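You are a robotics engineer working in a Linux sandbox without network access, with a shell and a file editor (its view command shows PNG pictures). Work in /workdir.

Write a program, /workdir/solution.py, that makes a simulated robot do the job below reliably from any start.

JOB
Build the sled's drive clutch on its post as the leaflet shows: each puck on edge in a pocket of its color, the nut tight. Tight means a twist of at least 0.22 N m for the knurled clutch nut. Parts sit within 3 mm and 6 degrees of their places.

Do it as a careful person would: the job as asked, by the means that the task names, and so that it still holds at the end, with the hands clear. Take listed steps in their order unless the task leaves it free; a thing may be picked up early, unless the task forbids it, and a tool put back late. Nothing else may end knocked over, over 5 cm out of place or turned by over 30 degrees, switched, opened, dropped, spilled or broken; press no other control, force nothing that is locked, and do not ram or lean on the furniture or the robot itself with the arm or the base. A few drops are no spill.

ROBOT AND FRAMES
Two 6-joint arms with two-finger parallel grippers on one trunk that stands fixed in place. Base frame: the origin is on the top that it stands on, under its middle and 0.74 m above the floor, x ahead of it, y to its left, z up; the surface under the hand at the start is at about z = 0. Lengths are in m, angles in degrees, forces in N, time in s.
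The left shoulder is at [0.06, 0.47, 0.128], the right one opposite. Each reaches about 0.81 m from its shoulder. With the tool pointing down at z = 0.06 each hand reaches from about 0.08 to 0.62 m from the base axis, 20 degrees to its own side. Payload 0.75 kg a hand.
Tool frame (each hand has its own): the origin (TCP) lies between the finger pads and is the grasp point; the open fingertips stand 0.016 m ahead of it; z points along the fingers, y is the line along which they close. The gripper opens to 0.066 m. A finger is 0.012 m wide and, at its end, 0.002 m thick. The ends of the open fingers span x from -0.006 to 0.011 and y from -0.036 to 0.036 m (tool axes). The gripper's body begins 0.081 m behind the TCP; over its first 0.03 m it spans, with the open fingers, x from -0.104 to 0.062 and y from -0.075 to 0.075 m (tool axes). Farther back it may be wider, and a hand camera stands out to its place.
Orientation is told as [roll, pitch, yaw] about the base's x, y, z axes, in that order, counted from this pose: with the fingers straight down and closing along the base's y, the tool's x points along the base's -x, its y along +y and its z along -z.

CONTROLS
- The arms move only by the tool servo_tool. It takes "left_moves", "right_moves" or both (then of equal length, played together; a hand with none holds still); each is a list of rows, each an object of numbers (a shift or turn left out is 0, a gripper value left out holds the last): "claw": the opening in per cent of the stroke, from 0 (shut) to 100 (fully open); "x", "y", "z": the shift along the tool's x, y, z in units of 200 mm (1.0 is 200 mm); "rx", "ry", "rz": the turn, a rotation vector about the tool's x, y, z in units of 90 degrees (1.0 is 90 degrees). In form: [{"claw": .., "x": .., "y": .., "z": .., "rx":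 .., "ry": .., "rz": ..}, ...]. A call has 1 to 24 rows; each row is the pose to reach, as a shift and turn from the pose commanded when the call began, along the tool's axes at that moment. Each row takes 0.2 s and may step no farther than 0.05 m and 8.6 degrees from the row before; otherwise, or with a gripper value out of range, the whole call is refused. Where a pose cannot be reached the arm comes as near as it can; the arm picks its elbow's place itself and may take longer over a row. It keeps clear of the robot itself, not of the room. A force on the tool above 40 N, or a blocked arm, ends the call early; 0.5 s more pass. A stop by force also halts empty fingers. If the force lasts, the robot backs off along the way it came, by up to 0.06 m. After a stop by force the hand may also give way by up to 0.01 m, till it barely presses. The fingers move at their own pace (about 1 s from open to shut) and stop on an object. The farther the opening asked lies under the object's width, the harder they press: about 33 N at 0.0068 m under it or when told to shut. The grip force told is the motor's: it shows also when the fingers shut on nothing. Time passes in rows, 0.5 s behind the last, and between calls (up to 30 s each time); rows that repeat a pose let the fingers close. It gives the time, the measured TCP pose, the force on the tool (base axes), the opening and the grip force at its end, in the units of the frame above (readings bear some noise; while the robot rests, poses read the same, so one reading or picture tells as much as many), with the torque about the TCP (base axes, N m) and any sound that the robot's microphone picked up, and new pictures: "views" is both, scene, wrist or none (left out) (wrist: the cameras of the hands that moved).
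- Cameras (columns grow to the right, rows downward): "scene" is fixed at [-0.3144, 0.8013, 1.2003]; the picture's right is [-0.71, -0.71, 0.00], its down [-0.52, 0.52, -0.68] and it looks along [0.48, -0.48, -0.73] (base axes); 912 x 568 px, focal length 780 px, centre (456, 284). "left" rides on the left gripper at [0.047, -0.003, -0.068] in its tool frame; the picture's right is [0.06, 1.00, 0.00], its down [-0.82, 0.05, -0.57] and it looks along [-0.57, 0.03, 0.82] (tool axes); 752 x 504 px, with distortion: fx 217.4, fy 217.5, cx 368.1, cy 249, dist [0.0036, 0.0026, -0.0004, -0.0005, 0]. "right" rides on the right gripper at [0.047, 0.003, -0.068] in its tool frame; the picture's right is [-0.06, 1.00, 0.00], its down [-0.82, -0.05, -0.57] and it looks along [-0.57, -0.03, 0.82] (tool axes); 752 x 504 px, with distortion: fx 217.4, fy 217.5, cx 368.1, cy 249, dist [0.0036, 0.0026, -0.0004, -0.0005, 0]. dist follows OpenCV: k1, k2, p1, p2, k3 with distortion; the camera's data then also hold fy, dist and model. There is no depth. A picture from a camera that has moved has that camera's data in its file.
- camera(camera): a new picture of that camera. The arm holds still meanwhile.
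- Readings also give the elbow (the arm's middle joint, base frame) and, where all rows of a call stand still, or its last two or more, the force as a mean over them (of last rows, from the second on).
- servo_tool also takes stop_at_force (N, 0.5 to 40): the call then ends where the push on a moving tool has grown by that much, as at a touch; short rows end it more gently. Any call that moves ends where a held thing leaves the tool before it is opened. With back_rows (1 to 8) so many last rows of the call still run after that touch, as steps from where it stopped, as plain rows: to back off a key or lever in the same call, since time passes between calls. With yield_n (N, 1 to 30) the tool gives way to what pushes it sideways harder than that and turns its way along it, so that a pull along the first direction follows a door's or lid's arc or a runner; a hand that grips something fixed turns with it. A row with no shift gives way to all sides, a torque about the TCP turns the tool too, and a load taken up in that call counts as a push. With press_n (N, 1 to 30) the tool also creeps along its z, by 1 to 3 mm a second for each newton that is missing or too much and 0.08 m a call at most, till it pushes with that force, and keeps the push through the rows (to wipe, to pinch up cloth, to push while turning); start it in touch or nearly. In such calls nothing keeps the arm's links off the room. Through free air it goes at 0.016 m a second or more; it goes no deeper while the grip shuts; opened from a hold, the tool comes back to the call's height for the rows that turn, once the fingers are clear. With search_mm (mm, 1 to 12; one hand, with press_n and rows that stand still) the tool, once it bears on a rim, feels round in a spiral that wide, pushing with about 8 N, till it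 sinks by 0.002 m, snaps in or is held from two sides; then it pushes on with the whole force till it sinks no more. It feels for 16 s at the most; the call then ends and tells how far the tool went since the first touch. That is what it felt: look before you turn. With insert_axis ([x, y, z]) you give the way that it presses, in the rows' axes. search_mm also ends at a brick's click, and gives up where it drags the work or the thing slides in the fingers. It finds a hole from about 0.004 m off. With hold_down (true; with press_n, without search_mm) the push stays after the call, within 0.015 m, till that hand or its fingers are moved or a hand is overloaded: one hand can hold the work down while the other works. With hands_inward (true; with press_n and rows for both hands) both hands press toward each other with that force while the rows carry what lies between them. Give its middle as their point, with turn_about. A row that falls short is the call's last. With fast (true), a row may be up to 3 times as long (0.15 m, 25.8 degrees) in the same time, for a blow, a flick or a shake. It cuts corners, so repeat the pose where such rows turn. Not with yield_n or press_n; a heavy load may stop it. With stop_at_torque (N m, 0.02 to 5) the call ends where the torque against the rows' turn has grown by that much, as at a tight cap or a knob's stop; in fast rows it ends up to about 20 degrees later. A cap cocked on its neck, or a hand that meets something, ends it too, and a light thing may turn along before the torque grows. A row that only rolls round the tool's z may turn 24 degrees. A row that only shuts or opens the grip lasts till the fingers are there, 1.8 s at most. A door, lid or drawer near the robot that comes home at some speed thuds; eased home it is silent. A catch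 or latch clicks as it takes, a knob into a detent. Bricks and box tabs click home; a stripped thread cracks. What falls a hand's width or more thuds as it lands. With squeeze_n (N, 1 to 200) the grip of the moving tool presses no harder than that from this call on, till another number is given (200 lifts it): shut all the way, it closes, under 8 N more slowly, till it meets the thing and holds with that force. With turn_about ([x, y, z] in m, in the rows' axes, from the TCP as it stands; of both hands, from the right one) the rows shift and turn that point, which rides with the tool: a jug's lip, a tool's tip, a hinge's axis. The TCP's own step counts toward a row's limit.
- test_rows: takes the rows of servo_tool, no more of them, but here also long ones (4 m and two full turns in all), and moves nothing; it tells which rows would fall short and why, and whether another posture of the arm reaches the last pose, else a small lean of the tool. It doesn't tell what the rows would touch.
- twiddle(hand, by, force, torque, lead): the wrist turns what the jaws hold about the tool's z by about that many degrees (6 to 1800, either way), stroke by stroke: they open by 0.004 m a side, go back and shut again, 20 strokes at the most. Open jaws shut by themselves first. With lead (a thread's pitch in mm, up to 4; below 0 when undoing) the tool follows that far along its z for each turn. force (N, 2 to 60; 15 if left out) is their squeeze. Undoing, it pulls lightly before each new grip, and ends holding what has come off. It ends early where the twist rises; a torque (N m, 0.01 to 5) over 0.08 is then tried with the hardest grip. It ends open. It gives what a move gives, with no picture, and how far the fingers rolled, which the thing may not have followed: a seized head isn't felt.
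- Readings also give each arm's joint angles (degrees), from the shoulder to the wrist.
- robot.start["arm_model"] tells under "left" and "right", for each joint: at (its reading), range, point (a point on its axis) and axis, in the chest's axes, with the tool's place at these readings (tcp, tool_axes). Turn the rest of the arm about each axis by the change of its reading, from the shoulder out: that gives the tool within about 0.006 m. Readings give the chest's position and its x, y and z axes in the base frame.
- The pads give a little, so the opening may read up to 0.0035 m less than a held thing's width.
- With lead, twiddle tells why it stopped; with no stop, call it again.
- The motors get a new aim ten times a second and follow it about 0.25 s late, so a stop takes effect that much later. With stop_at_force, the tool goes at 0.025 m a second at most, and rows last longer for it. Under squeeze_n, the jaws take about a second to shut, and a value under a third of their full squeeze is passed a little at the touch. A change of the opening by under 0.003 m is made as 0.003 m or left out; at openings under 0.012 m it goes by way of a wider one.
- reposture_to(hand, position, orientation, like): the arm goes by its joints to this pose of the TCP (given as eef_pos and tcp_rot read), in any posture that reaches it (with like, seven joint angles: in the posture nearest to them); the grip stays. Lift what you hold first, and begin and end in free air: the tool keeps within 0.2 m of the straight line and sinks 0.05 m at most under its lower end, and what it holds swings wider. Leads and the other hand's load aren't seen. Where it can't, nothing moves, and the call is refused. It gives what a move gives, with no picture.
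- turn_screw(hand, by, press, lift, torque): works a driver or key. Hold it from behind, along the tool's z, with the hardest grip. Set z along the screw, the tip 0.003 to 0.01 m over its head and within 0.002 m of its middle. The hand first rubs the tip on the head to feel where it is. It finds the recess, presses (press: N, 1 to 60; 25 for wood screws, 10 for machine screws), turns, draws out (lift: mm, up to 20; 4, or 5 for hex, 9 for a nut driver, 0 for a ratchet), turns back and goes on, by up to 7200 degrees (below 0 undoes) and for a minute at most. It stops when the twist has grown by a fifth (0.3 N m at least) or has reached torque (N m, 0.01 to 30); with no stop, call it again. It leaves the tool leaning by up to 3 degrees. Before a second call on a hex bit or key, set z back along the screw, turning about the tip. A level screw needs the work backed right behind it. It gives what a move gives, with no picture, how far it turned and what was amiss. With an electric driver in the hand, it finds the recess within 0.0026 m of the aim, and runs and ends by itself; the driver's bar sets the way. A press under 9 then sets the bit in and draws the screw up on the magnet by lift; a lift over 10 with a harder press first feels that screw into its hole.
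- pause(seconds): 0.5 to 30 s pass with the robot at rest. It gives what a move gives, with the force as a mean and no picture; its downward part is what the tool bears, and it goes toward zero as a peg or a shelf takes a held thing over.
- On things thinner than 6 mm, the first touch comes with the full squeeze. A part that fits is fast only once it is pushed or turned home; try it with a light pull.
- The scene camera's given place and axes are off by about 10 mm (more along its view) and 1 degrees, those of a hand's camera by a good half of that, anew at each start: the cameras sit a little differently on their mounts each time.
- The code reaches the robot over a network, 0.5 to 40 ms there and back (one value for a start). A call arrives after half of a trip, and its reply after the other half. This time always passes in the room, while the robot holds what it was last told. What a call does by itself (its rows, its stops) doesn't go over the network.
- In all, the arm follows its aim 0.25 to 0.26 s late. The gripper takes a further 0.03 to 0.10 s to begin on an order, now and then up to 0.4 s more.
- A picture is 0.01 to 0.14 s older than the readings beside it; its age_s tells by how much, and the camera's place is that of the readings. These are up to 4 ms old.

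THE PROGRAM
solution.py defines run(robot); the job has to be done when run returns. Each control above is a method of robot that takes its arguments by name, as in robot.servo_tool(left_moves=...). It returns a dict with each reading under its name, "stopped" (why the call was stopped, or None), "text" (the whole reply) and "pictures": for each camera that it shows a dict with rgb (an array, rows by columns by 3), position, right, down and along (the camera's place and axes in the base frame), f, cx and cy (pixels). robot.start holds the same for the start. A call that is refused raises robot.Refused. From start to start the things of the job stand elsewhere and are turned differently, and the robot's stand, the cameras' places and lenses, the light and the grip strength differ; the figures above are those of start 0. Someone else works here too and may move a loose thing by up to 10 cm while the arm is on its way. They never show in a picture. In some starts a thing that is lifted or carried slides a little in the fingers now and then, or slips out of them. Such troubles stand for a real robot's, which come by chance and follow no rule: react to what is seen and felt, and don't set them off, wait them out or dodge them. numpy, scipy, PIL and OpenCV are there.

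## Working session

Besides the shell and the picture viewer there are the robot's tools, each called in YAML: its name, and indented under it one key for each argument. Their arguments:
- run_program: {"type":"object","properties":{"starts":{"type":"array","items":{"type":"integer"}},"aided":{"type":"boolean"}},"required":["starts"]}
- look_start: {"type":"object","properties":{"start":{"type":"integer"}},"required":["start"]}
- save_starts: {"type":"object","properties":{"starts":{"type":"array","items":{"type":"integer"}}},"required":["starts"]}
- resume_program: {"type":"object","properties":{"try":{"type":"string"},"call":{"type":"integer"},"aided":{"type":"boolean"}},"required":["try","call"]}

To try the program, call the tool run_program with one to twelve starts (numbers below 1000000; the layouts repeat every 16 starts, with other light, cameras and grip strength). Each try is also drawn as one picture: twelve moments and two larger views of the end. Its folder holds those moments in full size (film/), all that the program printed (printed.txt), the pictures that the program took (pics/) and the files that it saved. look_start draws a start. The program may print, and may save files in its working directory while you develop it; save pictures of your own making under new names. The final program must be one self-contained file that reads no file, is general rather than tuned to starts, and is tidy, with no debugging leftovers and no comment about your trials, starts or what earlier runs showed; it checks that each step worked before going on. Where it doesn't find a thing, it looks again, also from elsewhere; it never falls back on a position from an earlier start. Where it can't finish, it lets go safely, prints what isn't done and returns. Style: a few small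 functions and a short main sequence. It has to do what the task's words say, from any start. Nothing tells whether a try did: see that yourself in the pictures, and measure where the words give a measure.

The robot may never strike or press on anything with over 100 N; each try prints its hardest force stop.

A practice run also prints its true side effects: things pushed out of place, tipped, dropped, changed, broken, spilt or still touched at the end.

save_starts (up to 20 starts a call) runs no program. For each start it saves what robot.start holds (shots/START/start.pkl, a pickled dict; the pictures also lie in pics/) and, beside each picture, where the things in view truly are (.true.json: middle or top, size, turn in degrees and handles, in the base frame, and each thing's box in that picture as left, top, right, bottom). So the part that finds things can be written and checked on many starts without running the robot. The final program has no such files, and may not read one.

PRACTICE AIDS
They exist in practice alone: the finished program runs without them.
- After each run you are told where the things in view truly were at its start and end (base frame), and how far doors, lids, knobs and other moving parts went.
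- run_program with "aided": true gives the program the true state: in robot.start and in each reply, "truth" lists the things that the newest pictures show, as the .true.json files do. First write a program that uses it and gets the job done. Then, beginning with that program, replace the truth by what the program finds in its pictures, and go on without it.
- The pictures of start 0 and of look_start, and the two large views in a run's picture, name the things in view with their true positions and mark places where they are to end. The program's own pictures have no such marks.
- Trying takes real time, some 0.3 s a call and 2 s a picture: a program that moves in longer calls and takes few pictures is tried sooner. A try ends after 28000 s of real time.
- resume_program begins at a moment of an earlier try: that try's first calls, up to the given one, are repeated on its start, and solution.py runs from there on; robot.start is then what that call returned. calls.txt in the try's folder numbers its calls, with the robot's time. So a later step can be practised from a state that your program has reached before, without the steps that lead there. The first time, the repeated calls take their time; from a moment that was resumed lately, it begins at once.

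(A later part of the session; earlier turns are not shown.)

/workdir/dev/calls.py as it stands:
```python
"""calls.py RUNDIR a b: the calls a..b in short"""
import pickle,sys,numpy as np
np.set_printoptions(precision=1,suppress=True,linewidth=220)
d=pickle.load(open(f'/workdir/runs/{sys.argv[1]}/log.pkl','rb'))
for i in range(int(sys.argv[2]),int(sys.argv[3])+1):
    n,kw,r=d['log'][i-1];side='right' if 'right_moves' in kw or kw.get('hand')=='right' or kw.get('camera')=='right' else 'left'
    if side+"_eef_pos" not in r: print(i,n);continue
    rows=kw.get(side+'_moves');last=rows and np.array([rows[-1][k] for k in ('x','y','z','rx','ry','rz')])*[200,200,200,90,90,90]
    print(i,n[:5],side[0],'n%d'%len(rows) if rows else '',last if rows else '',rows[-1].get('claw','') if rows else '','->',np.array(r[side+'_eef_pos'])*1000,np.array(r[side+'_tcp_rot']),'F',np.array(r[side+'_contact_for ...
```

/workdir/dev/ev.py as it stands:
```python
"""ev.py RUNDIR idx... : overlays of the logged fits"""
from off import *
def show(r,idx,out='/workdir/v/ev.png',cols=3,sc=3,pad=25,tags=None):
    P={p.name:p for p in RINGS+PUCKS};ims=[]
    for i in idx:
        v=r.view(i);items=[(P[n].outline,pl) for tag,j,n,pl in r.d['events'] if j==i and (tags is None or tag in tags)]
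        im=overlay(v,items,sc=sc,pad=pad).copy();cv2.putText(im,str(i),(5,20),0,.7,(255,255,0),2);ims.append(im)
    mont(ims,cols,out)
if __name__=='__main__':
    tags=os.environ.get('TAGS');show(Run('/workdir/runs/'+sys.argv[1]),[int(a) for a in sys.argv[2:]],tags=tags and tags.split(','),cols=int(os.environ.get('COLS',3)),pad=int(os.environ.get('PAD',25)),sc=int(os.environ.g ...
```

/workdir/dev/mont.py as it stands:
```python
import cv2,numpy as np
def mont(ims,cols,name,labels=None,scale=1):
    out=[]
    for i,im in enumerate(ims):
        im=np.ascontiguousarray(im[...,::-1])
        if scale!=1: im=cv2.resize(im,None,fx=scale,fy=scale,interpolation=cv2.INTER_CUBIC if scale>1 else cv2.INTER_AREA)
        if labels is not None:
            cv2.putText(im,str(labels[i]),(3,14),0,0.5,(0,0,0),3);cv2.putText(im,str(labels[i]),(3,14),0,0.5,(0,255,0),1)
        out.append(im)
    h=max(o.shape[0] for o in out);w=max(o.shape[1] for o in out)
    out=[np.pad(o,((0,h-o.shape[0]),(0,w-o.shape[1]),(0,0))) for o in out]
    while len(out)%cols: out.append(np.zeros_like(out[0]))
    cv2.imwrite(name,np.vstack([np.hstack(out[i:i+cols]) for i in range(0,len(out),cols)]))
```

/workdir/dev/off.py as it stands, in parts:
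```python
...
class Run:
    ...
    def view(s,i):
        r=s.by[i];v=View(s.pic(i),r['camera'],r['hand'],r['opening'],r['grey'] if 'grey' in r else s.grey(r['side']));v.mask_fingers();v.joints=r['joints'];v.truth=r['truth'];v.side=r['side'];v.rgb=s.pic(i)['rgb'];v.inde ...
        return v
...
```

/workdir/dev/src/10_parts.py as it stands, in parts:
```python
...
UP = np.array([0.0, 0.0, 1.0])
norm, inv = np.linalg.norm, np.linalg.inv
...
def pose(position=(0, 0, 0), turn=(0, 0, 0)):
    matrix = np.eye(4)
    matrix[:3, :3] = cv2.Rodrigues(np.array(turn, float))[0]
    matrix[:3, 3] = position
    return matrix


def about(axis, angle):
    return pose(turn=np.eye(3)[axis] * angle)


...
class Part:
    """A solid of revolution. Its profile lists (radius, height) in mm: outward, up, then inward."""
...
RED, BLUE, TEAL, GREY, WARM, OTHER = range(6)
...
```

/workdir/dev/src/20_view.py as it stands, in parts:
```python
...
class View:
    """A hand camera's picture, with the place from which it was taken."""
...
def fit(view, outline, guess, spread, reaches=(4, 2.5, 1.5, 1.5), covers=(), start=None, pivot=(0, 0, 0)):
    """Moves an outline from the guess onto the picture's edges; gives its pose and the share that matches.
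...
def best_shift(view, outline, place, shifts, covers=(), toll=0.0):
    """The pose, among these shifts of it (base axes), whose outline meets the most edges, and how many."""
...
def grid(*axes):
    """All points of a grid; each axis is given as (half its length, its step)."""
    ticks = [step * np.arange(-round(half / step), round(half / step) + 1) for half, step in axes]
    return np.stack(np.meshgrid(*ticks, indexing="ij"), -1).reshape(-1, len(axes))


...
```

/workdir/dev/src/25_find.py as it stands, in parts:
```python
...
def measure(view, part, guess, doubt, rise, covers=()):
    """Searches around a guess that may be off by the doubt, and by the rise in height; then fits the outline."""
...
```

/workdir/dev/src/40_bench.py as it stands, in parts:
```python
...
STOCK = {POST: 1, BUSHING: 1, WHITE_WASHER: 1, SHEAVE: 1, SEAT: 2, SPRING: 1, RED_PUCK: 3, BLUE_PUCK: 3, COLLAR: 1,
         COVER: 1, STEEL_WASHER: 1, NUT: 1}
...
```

```bash
cd /workdir/dev; python3 calls.py 019_start17 118 129; grep -B9 "MISHAP 129" ../runs/019_start17/dev.txt | cut -c1-120; grep -h "sighted" ../runs/01[89]_*/dev.txt | awk -F'[][]' '{split($2,a," "); if (a[1]*a[1]+a[2]*a[2]>400) print $3}' | awk '{printf "%s ", substr($1,2,3)}'; PAD=10 SC=1 COLS=3 python3 ev.py 019_start17 29 30 31
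```

```text
118 camera
119 servo l n8 [ 2.4 -3.8 30.4  0.3  0.4  0.3]  -> [208.7 322.7  69.4] [  2.2  -2.4 -49. ] F [-0.7  0.7 -1.1] o57.6  
120 servo l n8 [ 0.7 -0.7 18.8  0.1  0.3  0. ]  -> [209.8 322.5  50.5] [  2.2  -2.  -48.9] F [-0.8 -0.7  0. ] o57.6  
121 servo l n6 [ 0.  0.  0. -0. -0.  0.] 0.0 -> [209.7 322.4  50.5] [  2.2  -2.  -48.8] F [0.2 0.3 0.6] o37.8  
122 servo l n7 [ -1.    1.7 -30.   -0.2   0.   -0.3]  -> [209.2 324.8  75.5] [  2.1  -0.7 -48.7] F [ 1.4 -2.5 -6.9] o37.8  
123 servo l n24 [-285.3 -105.9 -134.2    0.4   -0.7   12.6]  -> [314.8  39.7 211.3] [  2.5  -1.1 -60.8] F [ -4.7   8.7 -10.5] o37.8  
124 servo l n3 [ 1.8  2.  -7.4 -0.  -0.9 -0.4]  -> [315.   39.1 212.1] [  2.4  -1.1 -60.8] F [ 1.2 -1.6 -5.3] o37.8  
125 servo l n5 [ 0.7  0.5  7.1 -0.  -0.4  0.2]  -> [317.   40.3 199. ] [  2.4  -0.8 -60.8] F [ 3.9 -7.3 -2.7] o37.8  
126 camera
127 servo l n8 [30.4 -1.  -2.6 -0.  -0.8  0.4]  -> [299.2  67.3 203.8] [  2.6  -1.8 -61.3] F [-0.6  1.4 -7.8] o37.8  
128 servo l n8 [ 0.1 -0.1 20.7 -0.  -0.1  0.2]  -> [300.1  66.7 203.8] [  2.4  -4.7 -61.4] F [-0.1  0.4  0.7] o37.8  
129 camera
  low [0.4 0.1] z63.4 tilt [0.  0.1] [-0.8  1.  -0.9]
  stack #28 [287.1  72.1  -0.3] tilt [-0.  -0.1] yaw -0.0 m0.62
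  seated #28 white thrust washer [-0.6  0.8 -0.2] [-0.8  1.4] m0.50 TRUE [299  80] z58 tilt0
  checkpoint ===== 2 call 115 t 277
  seen #29 sliding sheave [197.4 324.9   0.7] m0.75 TRUE [205 331] z0 tilt0
  gripped left [ 1.1  0.  34.8] open 37.8 tipz 35.4 lean 0 F32
  held #30 shift [0.  0.2 0. ] turn [ 0.   0.2 -0. ] m0.65 open 37.8
  sighted [ 16.2 -25.9] z152.3 tilt [ 0.6 -1. ] TRUE [ 17. -26.] z149 tilt1
  held #31 shift [-0.5 -0.2  0. ] turn [ 0.5 -0.5 -0. ] m0.20 open 37.8
  MISHAP 129 the sliding sheave has shifted in the fingers
162 160 157 157 160 158 160 158 158 157 159 161 160 158 159 161 162 161 161 160 162 160 154 158 160 158 160 152 161 158 162 159 158 160 162 159 158 156 163 161 157 159 158 159 162 160 161 163 159 160 161 155 161 159 159 160 157 161 159 162 161 157 163 161 157 160 159 158 159 159 158 152 152 157 158 155 159 161 162 154 163 149 158 159 155 153 163 160 161 159 162 157 161 156 152 155 155 161 157 160 162 160 158 159 162 159 161 158 158 159 159 159 160 158 157 156 161 153 
```

View /workdir/v/ev.png

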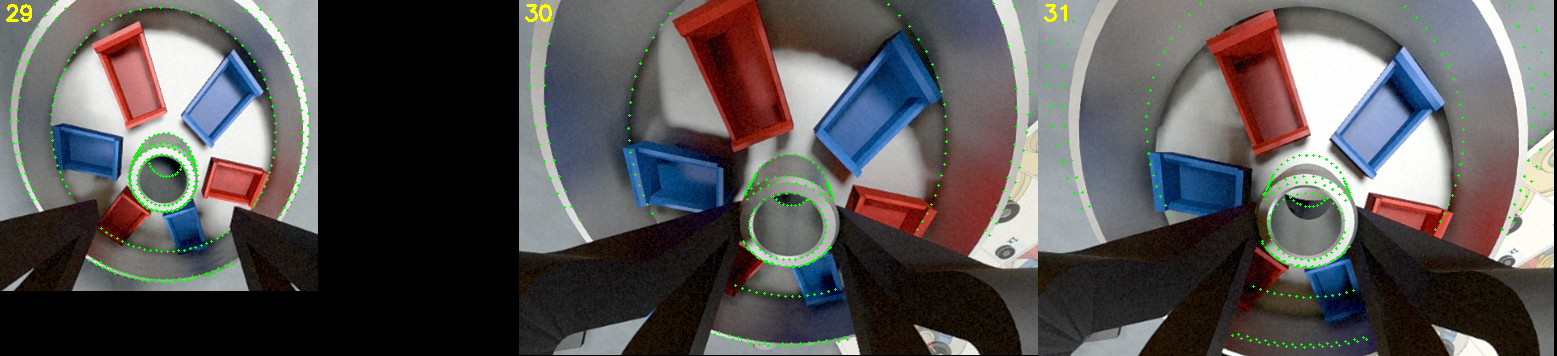

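```bash
cd /workdir/dev; cat > pk1.py <<'EOF'
from off import *
import re
def tinted(v):
    t=(np.float32(v.rgb)/v.grey)@np.array([1,-2.6,1.6])
    w=View(dict(f=v.focal[0],fy=v.focal[1],cx=v.centre[0],cy=v.centre[1],dist=v.dist,rgb=np.dstack([120+100*t]*3)),v.camera,v.hand,v.opening,v.grey);w.clear=v.clear;w.rgb=np.uint8(np.clip(w.image,0,255));return w
if __name__=='__main__':
  ims=[]
  for rn,idx in (('019_start15',(71,66)),('019_start10',(61,62)),('019_start12',(54,55)),('019_start11',(50,51)),('019_start8',(53,54)),('019_start17',(77,78))):
    r=Run('/workdir/runs/'+rn)
    for i in idx:
        v=r.view(i);w=tinted(v)
        ims.append(np.vstack([cv2.resize(x[130:330,290:450],None,fx=1.5,fy=1.5) for x in (v.rgb,w.rgb)]))
  mont(ims,6,'/workdir/v/a.png')
EOF
python3 pk1.py
```

```text
(no output)
```

View /workdir/v/a.png

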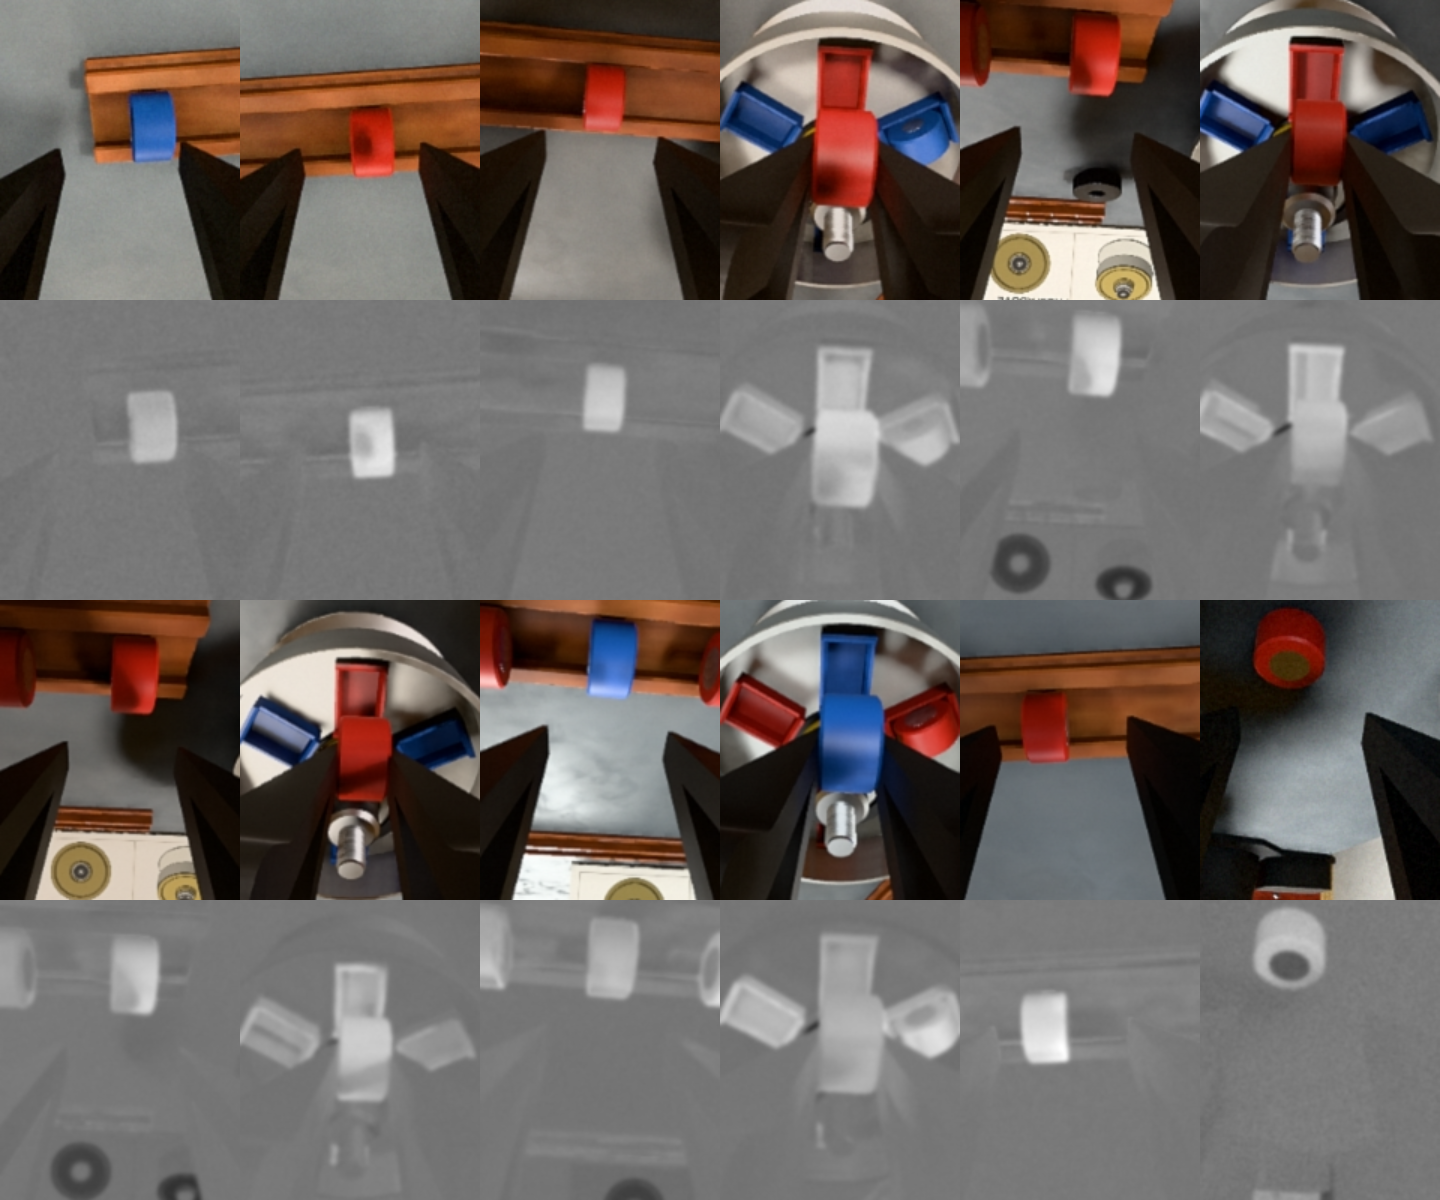

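```bash
cd /workdir/dev; grep -B4 -A1 "seen #78" ../runs/019_start17/dev.txt | cut -c1-130; cat > pk2.py <<'EOF'
from pk1 import *
P={p.name:p for p in STOCK};R=[]
for f in sorted(glob.glob('/workdir/runs/01[89]_*'))[int(sys.argv[1])::2]:
    r=Run(f);o=[]
    for tag,i,n,pl in r.d['events']:
        if tag=='seen' and 'puck' in n:
            v=r.view(i);w=tinted(v);part=P[n];T=[t for t in v.truth if all(x in t['name'] for x in n.split())]
            if not T: continue
            t=min(T,key=lambda t:norm(np.array(t['centre'])-pl[:3,3]))
            if abs(t['tilt']-90)>5: continue
            g=pl.copy();g[:3,3]=t['centre'];g=pose(np.r_[pl[:2,3]-g[:2,3],0]*.5)@g
            a=measure(w,part,g,.02,.012)
            R.append((v.side=='left',(pl[2,3]-t['centre'][2])*1e3,(a.place[2,3]-t['centre'][2])*1e3,a.match));o.append('%s%d:%.0f>%.0f/%.2f'%(v.side[0],i,*R[-1][1:]))
    print(f[-11:],' '.join(o))
R=np.array(R);print(R[R[:,0]==1].mean(0),R[R[:,0]==1].std(0),R[R[:,0]==0].mean(0),R[R[:,0]==0].std(0))
EOF
(python3 pk2.py 0 > /tmp/a0 2>&1 &  python3 pk2.py 1 > /tmp/a1 2>&1; wait); cat /tmp/a0 /tmp/a1
```

```text
   !! 422 servo_tool stopped in row 10 (right hand): the force on the tool changed by as much as was asked; the commanded pose now
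   !! 423 servo_tool stopped in row 13 (right hand): the force on the tool changed by as much as was asked; the commanded pose now
   !! 424 servo_tool stopped in row 12 (right hand): the force on the tool changed by as much as was asked; the commanded pose now
  aside right [105.    4.9  13. ] got [106.4  11.2  25. ] [-0.9 -4.2 -1.4]
  seen #78 red puck [103.5  33.    7.6] m0.77 TRUE [117  37] z8 tilt180
  seen #79 red puck [104.3  32.2   7.5] m0.89 TRUE [117  37] z8 tilt180
/018_start0 l51:5>2/0.61 l55:0>4/0.54 l59:2>1/0.65 r63:3>8/0.63 l64:1>4/0.54 l68:5>1/0.54 r72:5>7/0.56 l73:1>4/0.52
/018_start3 l52:1>2/0.55 l56:-3>2/0.43 l60:3>0/0.58 r64:-0>3/0.60 l65:2>4/0.56 l69:-5>-1/0.50 r73:0>3/0.58 l74:0>2/0.65
/018_start6 l56:1>1/0.58 l60:0>4/0.52
019_start10 l53:5>4/0.58 l57:-1>7/0.52 l61:-10>0/0.61 l64:2>2/0.67 r68:2>6/0.66 l69:1>3/0.66 l73:-4>-0/0.53 l76:2>3/0.70 r80:3>5/0.63 l81:1>4/0.67
019_start12 l54:3>-0/0.50 l57:1>2/0.70 r61:5>7/0.56 l62:-0>2/0.59 r66:3>2/0.65 l67:1>1/0.64 r71:5>8/0.56 l72:-0>1/0.49 r76:3>3/0.70 l77:0>-0/0.65 r81:4>7/0.56 l82:-1>2/0.57
019_start14 
019_start17 l17:2>2/0.62 l57:3>3/0.66 r61:7>9/0.56 l62:1>4/0.47 l63:0>2/0.50 l67:3>1/0.55 r71:4>8/0.59 l72:1>3/0.44 l73:1>3/0.54 r77:13>3/0.62
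/019_start8 l49:1>2/0.51 l53:-4>5/0.46 l57:-11>-0/0.65 r61:7>8/0.45 l62:1>3/0.62 r66:-7>3/0.50 l67:1>2/0.74 r71:7>9/0.44 l72:1>3/0.62
[1.   0.27 2.26 0.58] [0.   3.18 1.61 0.08] [0.   3.74 5.87 0.58] [0.   3.88 2.38 0.07]
/018_start1 
/018_start4 l54:2>1/0.53 l58:-5>0/0.50 l62:1>1/0.57 r66:3>7/0.54 l67:2>3/0.58 r71:5>2/0.62 l72:2>2/0.59 r76:5>7/0.56 l77:1>3/0.60
/018_start7 l49:5>4/0.60 l53:2>9/0.60 l57:-1>-1/0.68 l61:6>7/0.43 l65:6>5/0.60 r69:2>7/0.62 l70:2>5/0.51
019_start11 l50:3>4/0.54 l53:3>2/0.59 l57:2>6/0.51 l61:2>1/0.59 r65:3>7/0.59 l66:2>4/0.62 l67:2>5/0.64 r71:8>2/0.62 l72:2>3/0.62 l73:3>3/0.65 r77:3>5/0.60 l78:1>4/0.62 l79:2>5/0.62
019_start13 
019_start15 l49:1>1/0.62 l53:-3>3/0.51 l57:-1>0/0.60 r61:6>8/0.52 l62:3>5/0.50 r66:12>6/0.62 l67:3>3/0.52 r71:6>6/0.47 r72:-22>8/0.52
019_start21 r52:6>4/0.70 l53:0>2/0.65 l57:2>7/0.55
/019_start9 
[1.   1.75 3.41 0.58] [0.   2.15 2.16 0.06] [0.   3.11 5.91 0.58] [0.   7.9  1.97 0.06]
```

```bash
cd /workdir/dev; cp -r src /workdir/dev/src_019; cat > nut1.py <<'EOF'
from off import *
r=Run('/workdir/runs/019_start8');flip=pose(UP*.016)@about(0,np.pi)
for i in (96,97,98):
    v=r.view(i);pl=[e[3] for e in r.d['events'] if e[1]==i and e[2]=='clutch nut'][0]@flip;o=[]
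    for rb in (12.5,13,13.5,14):
        for hb in (3,4,5):
            p=Part('n',GREY,[(6.3,0),(rb,0),(rb,hb),(18.8,hb),(18.8,16),(6.3,16)],(6.3,18.8,16))
            s=best_shift(v,p.outline,pl,grid((.006,.0007),(.006,.0007),(.008,.001)))[0]
            q,m=fit(v,p.outline,pl,[.01]*3+[.05]*3,start=s);o.append((round(m,2),rb,hb,round(q[2,3]*1000,1)))
    print(i,sorted(o)[::-1][:5])
EOF
python3 nut1.py
```

```text
96 [(0.58, 14, 5, np.float64(17.8)), (0.58, 13, 5, np.float64(17.9)), (0.56, 14, 4, np.float64(16.6)), (0.55, 13.5, 5, np.float64(17.9)), (0.54, 12.5, 5, np.float64(17.6))]
97 [(0.6, 14, 4, np.float64(177.7)), (0.59, 13.5, 4, np.float64(177.3)), (0.57, 13.5, 5, np.float64(178.3)), (0.57, 13, 5, np.float64(179.0)), (0.55, 14, 5, np.float64(179.0))]
98 [(0.57, 13.5, 5, np.float64(178.5)), (0.56, 14, 4, np.float64(177.4)), (0.56, 13.5, 4, np.float64(177.0)), (0.55, 14, 5, np.float64(178.6)), (0.55, 13, 5, np.float64(178.8))]
```

```bash
cd /workdir; wc -l dev/src/*.py
```

```text
  156 dev/src/10_parts.py
  172 dev/src/20_view.py
  128 dev/src/25_find.py
  231 dev/src/30_arm.py
  194 dev/src/40_bench.py
  181 dev/src/50_handle.py
  273 dev/src/60_build.py
 1335 total
```

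```bash
cd /workdir/dev/src; cat 10_parts.py 20_view.py
```

```text
"""Builds the sled's drive clutch on its post, in the order of the leaflet.

Every part is a solid of revolution, so it is found and measured by fitting its outline to the edges in a
hand camera's picture. The same fits correct the arms' readings. The left hand does the building; the
right hand brings over what lies beyond the left one's reach.
Poses are 4 x 4 matrices in the base frame. A hand's pose is that of the point between its fingertips,
a part's pose that of the middle of its underside, with z along its axis.
"""
from contextlib import suppress

import cv2
import numpy as np
from scipy.optimize import least_squares
from scipy.spatial.transform import Rotation

MM = 0.001
DEG = np.pi / 180
UP = np.array([0.0, 0.0, 1.0])
norm, inv = np.linalg.norm, np.linalg.inv


class Trouble(Exception):
    """The job can't be finished."""


class Mishap(Exception):
    """A step went wrong and may be tried again."""


def pose(position=(0, 0, 0), turn=(0, 0, 0)):
    matrix = np.eye(4)
    matrix[:3, :3] = cv2.Rodrigues(np.array(turn, float))[0]
    matrix[:3, 3] = position
    return matrix


def about(axis, angle):
    return pose(turn=np.eye(3)[axis] * angle)


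def carry(matrix, points):
    return np.asarray(points) @ matrix[:3, :3].T + matrix[:3, 3]


def turn_of(matrix):
    return Rotation.from_matrix(matrix[:3, :3]).as_rotvec()


def raised(matrix, height):
    return pose(UP * height) @ matrix


def angle_between(a, b):
    return np.arctan2(norm(np.cross(a, b)), np.dot(a, b))


def circle(radius, height, angles):
    return np.stack(np.broadcast_arrays(radius * np.cos(angles), radius * np.sin(angles), height), -1)


# ---------------------------------------------------------------- the parts

class Part:
    """A solid of revolution. Its profile lists (radius, height) in mm: outward, up, then inward."""

    def __init__(self, name, colour, profile, face, grip=None):
        self.name, self.colour = name, colour
        self.profile = np.array(profile, float) * MM
        self.radius, self.height = self.profile.max(0)
        self.face = np.array(face, float) * MM    # inner radius, outer radius and height of its telling face
        self.width, self.depth = np.array(grip or (0, 0)) * MM   # of the grip; depth is from the top
        solid = np.zeros((680, 320), np.uint8)       # its cross-section, in quarters of a millimetre
        cv2.fillPoly(solid, [np.round(self.profile / MM * 4).astype(np.int32) + (2, 40)], 1)
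        solid[:, :2] = solid[:, 2:3]
        self.solid = cv2.erode(solid, np.ones((3, 3), np.uint8)) > 0

    def hides(self, points, eye):
        """Which of these points (in its own frame) the part hides from the eye."""
        way = (eye - points) / norm(eye - points, axis=1, keepdims=True)
        middle, size = UP * self.height / 2, np.hypot(self.radius, self.height / 2)
        along = ((middle - points) * way).sum(1, keepdims=True)
        near = norm(points + along * way - middle, axis=1) < size
        steps = np.maximum(along[near] + np.linspace(-size, size, 100), 0.8 * MM)
        ray = points[near, None] + way[near, None] * steps[..., None]
        row = np.clip(ray[..., 2] * 4 / MM + 40.5, 0, 679).astype(int)
        column = np.clip(np.hypot(ray[..., 0], ray[..., 1]) * 4 / MM + 2.5, 0, 319).astype(int)
        near[near] = self.solid[row, column].any(1)
        return near

    def outline(self, eye):
        """Points and directions of the rims and flanks that the eye sees, all in the part's frame."""
        points, ways = [], []
        bearing, distance = np.arctan2(eye[1], eye[0]), np.hypot(eye[0], eye[1])
        for (r, h), (r_next, h_next) in zip(self.profile, np.roll(self.profile, -1, 0)):
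            if r > 0:
                angles = np.linspace(0, 2 * np.pi, int(20 + r / MM), endpoint=False)
                points.append(circle(r, h, angles))
                ways.append(circle(1, 0, angles + np.pi / 2))
            if r == r_next and h_next - h > 6 * MM and distance > r > 0:
                for side in (-1, 1):
                    heights = np.linspace(h, h_next, int(6 + (h_next - h) / MM / 4))[1:-1]
                    points.append(circle(r, heights, bearing + side * np.arccos(r / distance)))
                    ways.append(np.tile(UP, (len(heights), 1)))
        points, ways = np.vstack(points), np.vstack(ways)
        seen = ~self.hides(points, eye)
        return points[seen], ways[seen]


def tube(bore, radius, low, high):
    return [(bore, low), (radius, low), (radius, high), (bore, high)]


RED, BLUE, TEAL, GREY, WARM, OTHER = range(6)
POST = Part("post", GREY, [(0, 22.6), (75, 22.6), (12.5, 35.5), (12.5, 129.7), (10.5, 131.8), (5.6, 131.8),
                           (5.6, 152), (5, 153), (0, 153)], (25, 75, 22.6))
BUSHING = Part("bronze bushing", WARM, [(13, 0), (18, 0), (18, 22), (13.8, 22)], (13.8, 18, 22), (36, 10))
WHITE_WASHER = Part("white thrust washer", GREY, tube(12.9, 22, 0.7, 3.3), (12.9, 22, 3.3), (44, 7))
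SHEAVE = Part("sliding sheave", GREY, [(13, 0), (20, 0), (75, 12), (75, 52), (72.3, 52), (72.3, 17), (19, 17),
                                       (19, 49), (17.7, 51), (14, 51)], (72, 75, 52), (38, 18))
SEAT = Part("black spring seat", GREY, tube(20, 27, 0.7, 3.3), (20, 27, 3.3), (54, 7))
SPRING = Part("clutch spring", WARM, tube(21.5, 25.5, 1.5, 22.5), (21.5, 25.5, 22.5), (51, 11))
RED_PUCK = Part("red puck", RED, tube(0, 13.8, -7.8, 7.8), (9, 14, 8), (16, 15))
BLUE_PUCK = Part("blue puck", BLUE, tube(0, 13.8, -7.8, 7.8), (5, 14, 8), (16, 15))
COLLAR = Part("stepped collar", GREY, [(13, 0), (26, 0), (26, 3.6), (17, 3.6), (17, 17.3), (15.8, 18.5), (13, 18.5)],
              (17, 26, 3.6), (34, 10))
COVER = Part("clutch cover", WARM, [(18, 0), (75, 0), (75, 2.4), (64.4, 4.2), (26, 4), (26, 15.5), (17.8, 15.5)],
             (26, 75, 2.4), (52, 9))
STEEL_WASHER = Part("steel washer", GREY, tube(6.8, 22, 0.7, 3.3), (6.8, 22, 3.3), (44, 7))
NUT = Part("clutch nut", GREY, tube(6.3, 18.8, 0, 16), (6.3, 18.8, 16), (38, 10))
PUCKS = (RED_PUCK, BLUE_PUCK)
THIN_RINGS = (WHITE_WASHER, SEAT, STEEL_WASHER)
RINGS = (POST, SHEAVE, COVER, BUSHING, WHITE_WASHER, SEAT, SPRING, COLLAR, STEEL_WASHER, NUT)
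POCKET = np.array([(29.3, -11.65, 16.5), (65.5, 11.65, 28.6)]) * MM    # a box in the sheave; red ones at 0, 120, 240 deg
PUCK_SEAT = np.array([46.5, 0, 32]) * MM


def box_outline(corners, eye):
    """Points and directions of the edges that bound a box as the eye sees it."""
    points, ways, facing = [], [], np.array([eye < corners[0], eye > corners[1]])
    for axis, i, j in np.ndindex(3, 2, 2):
        b, c = (axis + 1) % 3, (axis + 2) % 3
        if facing[i, b] != facing[j, c]:
            edge = np.linspace(*corners, 3 + int(np.ptp(corners[:, axis]) / (2 * MM)))[1:-1]
            edge[:, b], edge[:, c] = corners[i, b], corners[j, c]
            points.append(edge)
            ways.append(np.tile(np.eye(3)[axis], (len(edge), 1)))
    return np.vstack(points), np.vstack(ways)


def joined(pieces):
    """One outline from several, each given with its pose."""
    def outline(eye):
        edges = [(place, *piece(carry(inv(place), eye))) for piece, place in pieces]
        return (np.vstack([carry(place, points) for place, points, _ in edges]),
                np.vstack([ways @ place[:3, :3].T for place, _, ways in edges]))
    return outline


# ---------------------------------------------------------------- seeing

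FINGER = np.array([(11.3, 18.4, -36), (5.1, 0, 0), (-5.1, 0, 0), (-18.7, 3.75, -36)]) * MM   # outline of a tip
FINGER_ROOT = np.array([(-33, 7.7, -74), (-33, 90, -74), (24, 90, -62), (27, 6, -62), (15, 6, -50)]) * MM


def finger_points(points, opening, side):
    return (points + (0, opening / 2, 0)) * (1, side, 1)


class View:
    """A hand camera's picture, with the place from which it was taken."""

    def __init__(self, picture, camera, hand, opening, grey=None):
        self.camera, self.hand, self.opening, self.grey = camera, hand, opening, grey
        self.focal = np.array([picture["f"], picture.get("fy", picture["f"])])
        self.centre = np.array([picture["cx"], picture["cy"]])
        self.dist = np.array(picture.get("dist", np.zeros(5)), float)
        self.image = cv2.GaussianBlur(np.float32(picture["rgb"]), (0, 0), 0.7)
        light = cv2.GaussianBlur(self.image.mean(2), (0, 0), 1.5)[..., None] + 30
        self.slopes = [cv2.Sobel(self.image, -1, *order, ksize=1) / 2 for order in ((1, 0), (0, 1))]
        self.light = light
        self.clear = np.zeros(self.image.shape[:2], np.float32)
        self.clear[3:-3, 3:-3] = 1

    def mask_fingers(self):
        for side in (-1, 1):
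            tip = finger_points(FINGER, self.opening, side)
            root = finger_points(FINGER_ROOT, self.opening, side)
            for corners in (np.vstack([tip, root[:1], tip[1] + 1.8 * (tip[0] - tip[1])]), root):
                hull = cv2.convexHull(np.int32(self.project(carry(self.hand, corners))))
                cv2.fillPoly(self.clear, [hull], 0)
                cv2.polylines(self.clear, [hull], True, 0, 5)

    @property
    def eye(self):
        return self.camera[:3, 3]

    def project(self, points):
        local = (points - self.eye) @ self.camera[:3, :3]
        depth = np.maximum(local[..., 2], 1e-3)
        x, y = np.clip(local[..., 0] / depth, -4, 4), np.clip(local[..., 1] / depth, -4, 4)
        k1, k2, p1, p2, k3 = self.dist
        r2 = np.minimum(x * x + y * y, 6)
        grow = 1 + r2 * (k1 + r2 * (k2 + r2 * k3))
        bent = [x * grow + 2 * p1 * x * y + p2 * (r2 + 2 * x * x), y * grow + p1 * (r2 + 2 * y * y) + 2 * p2 * x * y]
        return np.stack(bent, -1) * self.focal + self.centre

    def colours(self, points):
        """At these points: the kind of colour (-1 where hidden) and whether it is as bright as paper."""
        pixels = self.project(points)
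        colour = sample(self.image, pixels)
        level = np.log((colour + 12) / (self.grey + 12))
        red, blue = level[..., 0] - level[..., 1], level[..., 2] - level[..., 1]
        kind = np.select([sample(self.clear, pixels) < 0.99, (red > 0.45) & (red + 1.6 * blue > 0.2),
                          (blue > 0.25) & (blue - red > 0.6), (red < -0.14) & (blue < 0.03),
                          np.hypot(red, blue) < 0.22, blue < -0.1], [-1, RED, BLUE, TEAL, GREY, WARM], OTHER)
        return kind, (kind == GREY) & (colour.mean(-1) > 0.5 * (255 + self.grey.mean()))

    def normals(self, points, ways):
        """Where edges show in the picture, and the directions across them."""
        pixels = self.project(points)
        along = self.project(points + 1e-4 * ways) - pixels
        return pixels, along[..., ::-1] * (1, -1) / (norm(along, axis=-1, keepdims=True) + 1e-12)

    def edge_strength(self, pixels, normals):
        """The step in colour across each normal, and the same as a share of the brightness."""
        gx, gy = (sample(slope, pixels) for slope in self.slopes)
        nx, ny = normals[..., :1], normals[..., 1:]
        across, along = norm(gx * nx + gy * ny, axis=-1), norm(gx * ny - gy * nx, axis=-1)
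        return across, np.maximum(across - along, 0) / np.maximum(sample(self.light, pixels), 30)

    def find_edges(self, points, ways, reach):
        """For each model edge, the likeliest picture edge within reach (pixels), and how clear it is."""
        pixels, normals = self.normals(points, ways)
        steps = np.linspace(-reach, reach, int(8 * reach) + 1)
        trail = pixels[:, None] + steps[:, None] * normals[:, None]
        step, share = self.edge_strength(trail, normals[:, None])
        peak = np.zeros(step.shape, bool)
        peak[:, 1:-1] = (step[:, 1:-1] >= step[:, :-2]) & (step[:, 1:-1] > step[:, 2:])
        clearness = peak * share ** 2 / (share ** 2 + 0.04 ** 2) * (sample(self.clear, trail) > 0.99)
        best = (clearness * share ** 0.3 * np.exp(-0.7 * (steps / reach) ** 2)).argmax(1)
        rows = np.arange(len(points))
        around = np.stack([step[rows, np.clip(best + k, 0, len(steps) - 1)] for k in (-3, 0, 3)])
        bend = np.minimum(around[0] - 2 * around[1] + around[2], -1e-3)
        shift = steps[best] + np.clip(0.375 * (around[0] - around[2]) / bend, -0.5, 0.5)
        found = pixels + shift[:, None] * normals
        ahead, behind = (sample(self.image, found + k * normals).mean(1) for k in (2, -2))
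        glare = 0.3 * (ahead - behind) / (ahead + behind + 10)     # the bright side of an edge bleeds outward
        return found + glare[:, None] * normals, normals, clearness[rows, best]


def sample(image, pixels):
    flat = np.float32(pixels).reshape(len(pixels), -1, 2)
    values = cv2.remap(image, flat[..., 0], flat[..., 1], cv2.INTER_LINEAR)
    return values.reshape(pixels.shape[:-1] + values.shape[2:])


def hidden(view, points, covers):
    """Which of these points the covering (part, pose) pairs hide."""
    return np.any([part.hides(carry(inv(place), points), carry(inv(place), view.eye)) for part, place in covers], 0)


def visible_edges(view, outline, place, covers=()):
    """The outline's edges (own frame) that neither the fingers nor the covers hide."""
    points, ways = outline(carry(inv(place), view.eye))
    seen = (sample(view.clear, view.project(carry(place, points))) > 0.99) & ~hidden(view, carry(place, points), covers)
    return points[seen], ways[seen]


def fit(view, outline, guess, spread, reaches=(4, 2.5, 1.5, 1.5), covers=(), start=None, pivot=(0, 0, 0)):
    """Moves an outline from the guess onto the picture's edges; gives its pose and the share that matches.

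    spread tells how far the guess may be off: three shifts and three turns about the pivot, in its own axes.
    """
    to_pivot = pose(pivot)
    offset = inv(guess @ to_pivot) @ (guess if start is None else start) @ to_pivot
    state, spread = np.r_[offset[:3, 3], turn_of(offset)], np.array(spread, float)

    def placed(x):
        return guess @ to_pivot @ pose(x[:3], x[3:]) @ inv(to_pivot)

    for reach in reaches:
        points, ways = visible_edges(view, outline, placed(state), covers)
        if len(points) < 12:
            return placed(state), 0.0
        found, normals, weight = view.find_edges(carry(placed(state), points), ways @ placed(state)[:3, :3].T, reach)

        def gaps(x):
            return ((view.project(carry(placed(x), points)) - found) * normals).sum(1)

        gap = gaps(state)
        slope = np.stack([(gaps(state + 1e-5 * unit) - gap) / 1e-5 for unit in np.eye(6)], 1)
        change = np.zeros(6)
        for _ in range(5):
            trust = weight / (1 + ((gap + slope @ change) / (0.3 * reach)) ** 2) * 200 / len(points)
            change = -np.linalg.solve(slope.T * trust @ slope + np.diag(spread ** -2),
                                      slope.T * trust @ gap + state / spread ** 2)
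        state = state + change
    return placed(state), float(np.mean(weight * np.exp(-(gaps(state) / 0.9) ** 2)))


def best_shift(view, outline, place, shifts, covers=(), toll=0.0):
    """The pose, among these shifts of it (base axes), whose outline meets the most edges, and how many."""
    points, ways = visible_edges(view, outline, place, covers)
    if len(points) < 12:
        return place, 0.0
    keep = slice(None, None, 1 + len(points) // 130)
    points, ways = carry(place, points[keep]), ways[keep] @ place[:3, :3].T
    pixels = view.project(points + shifts[:, None])
    share = view.edge_strength(pixels, view.normals(points, ways)[1])[1]
    score = (share / (share + 0.05) * sample(view.clear, pixels)).mean(1)
    return pose(shifts[np.argmax(score * (1 - toll * norm(shifts, axis=1)))]) @ place, score.max()


def grid(*axes):
    """All points of a grid; each axis is given as (half its length, its step)."""
    ticks = [step * np.arange(-round(half / step), round(half / step) + 1) for half, step in axes]
    return np.stack(np.meshgrid(*ticks, indexing="ij"), -1).reshape(-1, len(axes))


def finger_outline(opening):
    shares = np.linspace(0.08, 0.92, 14)[:, None]
    points, ways = [], []
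    for side in (-1, 1):
        corners = finger_points(FINGER, opening, side)
        for a, b, at in zip(corners, corners[1:], (shares, shares[2:-2], shares)):
            points.append(a + at * (b - a))
            ways.append(np.tile(b - a, (len(at), 1)) / norm(b - a))
    return lambda eye: (np.vstack(points), np.vstack(ways))
```

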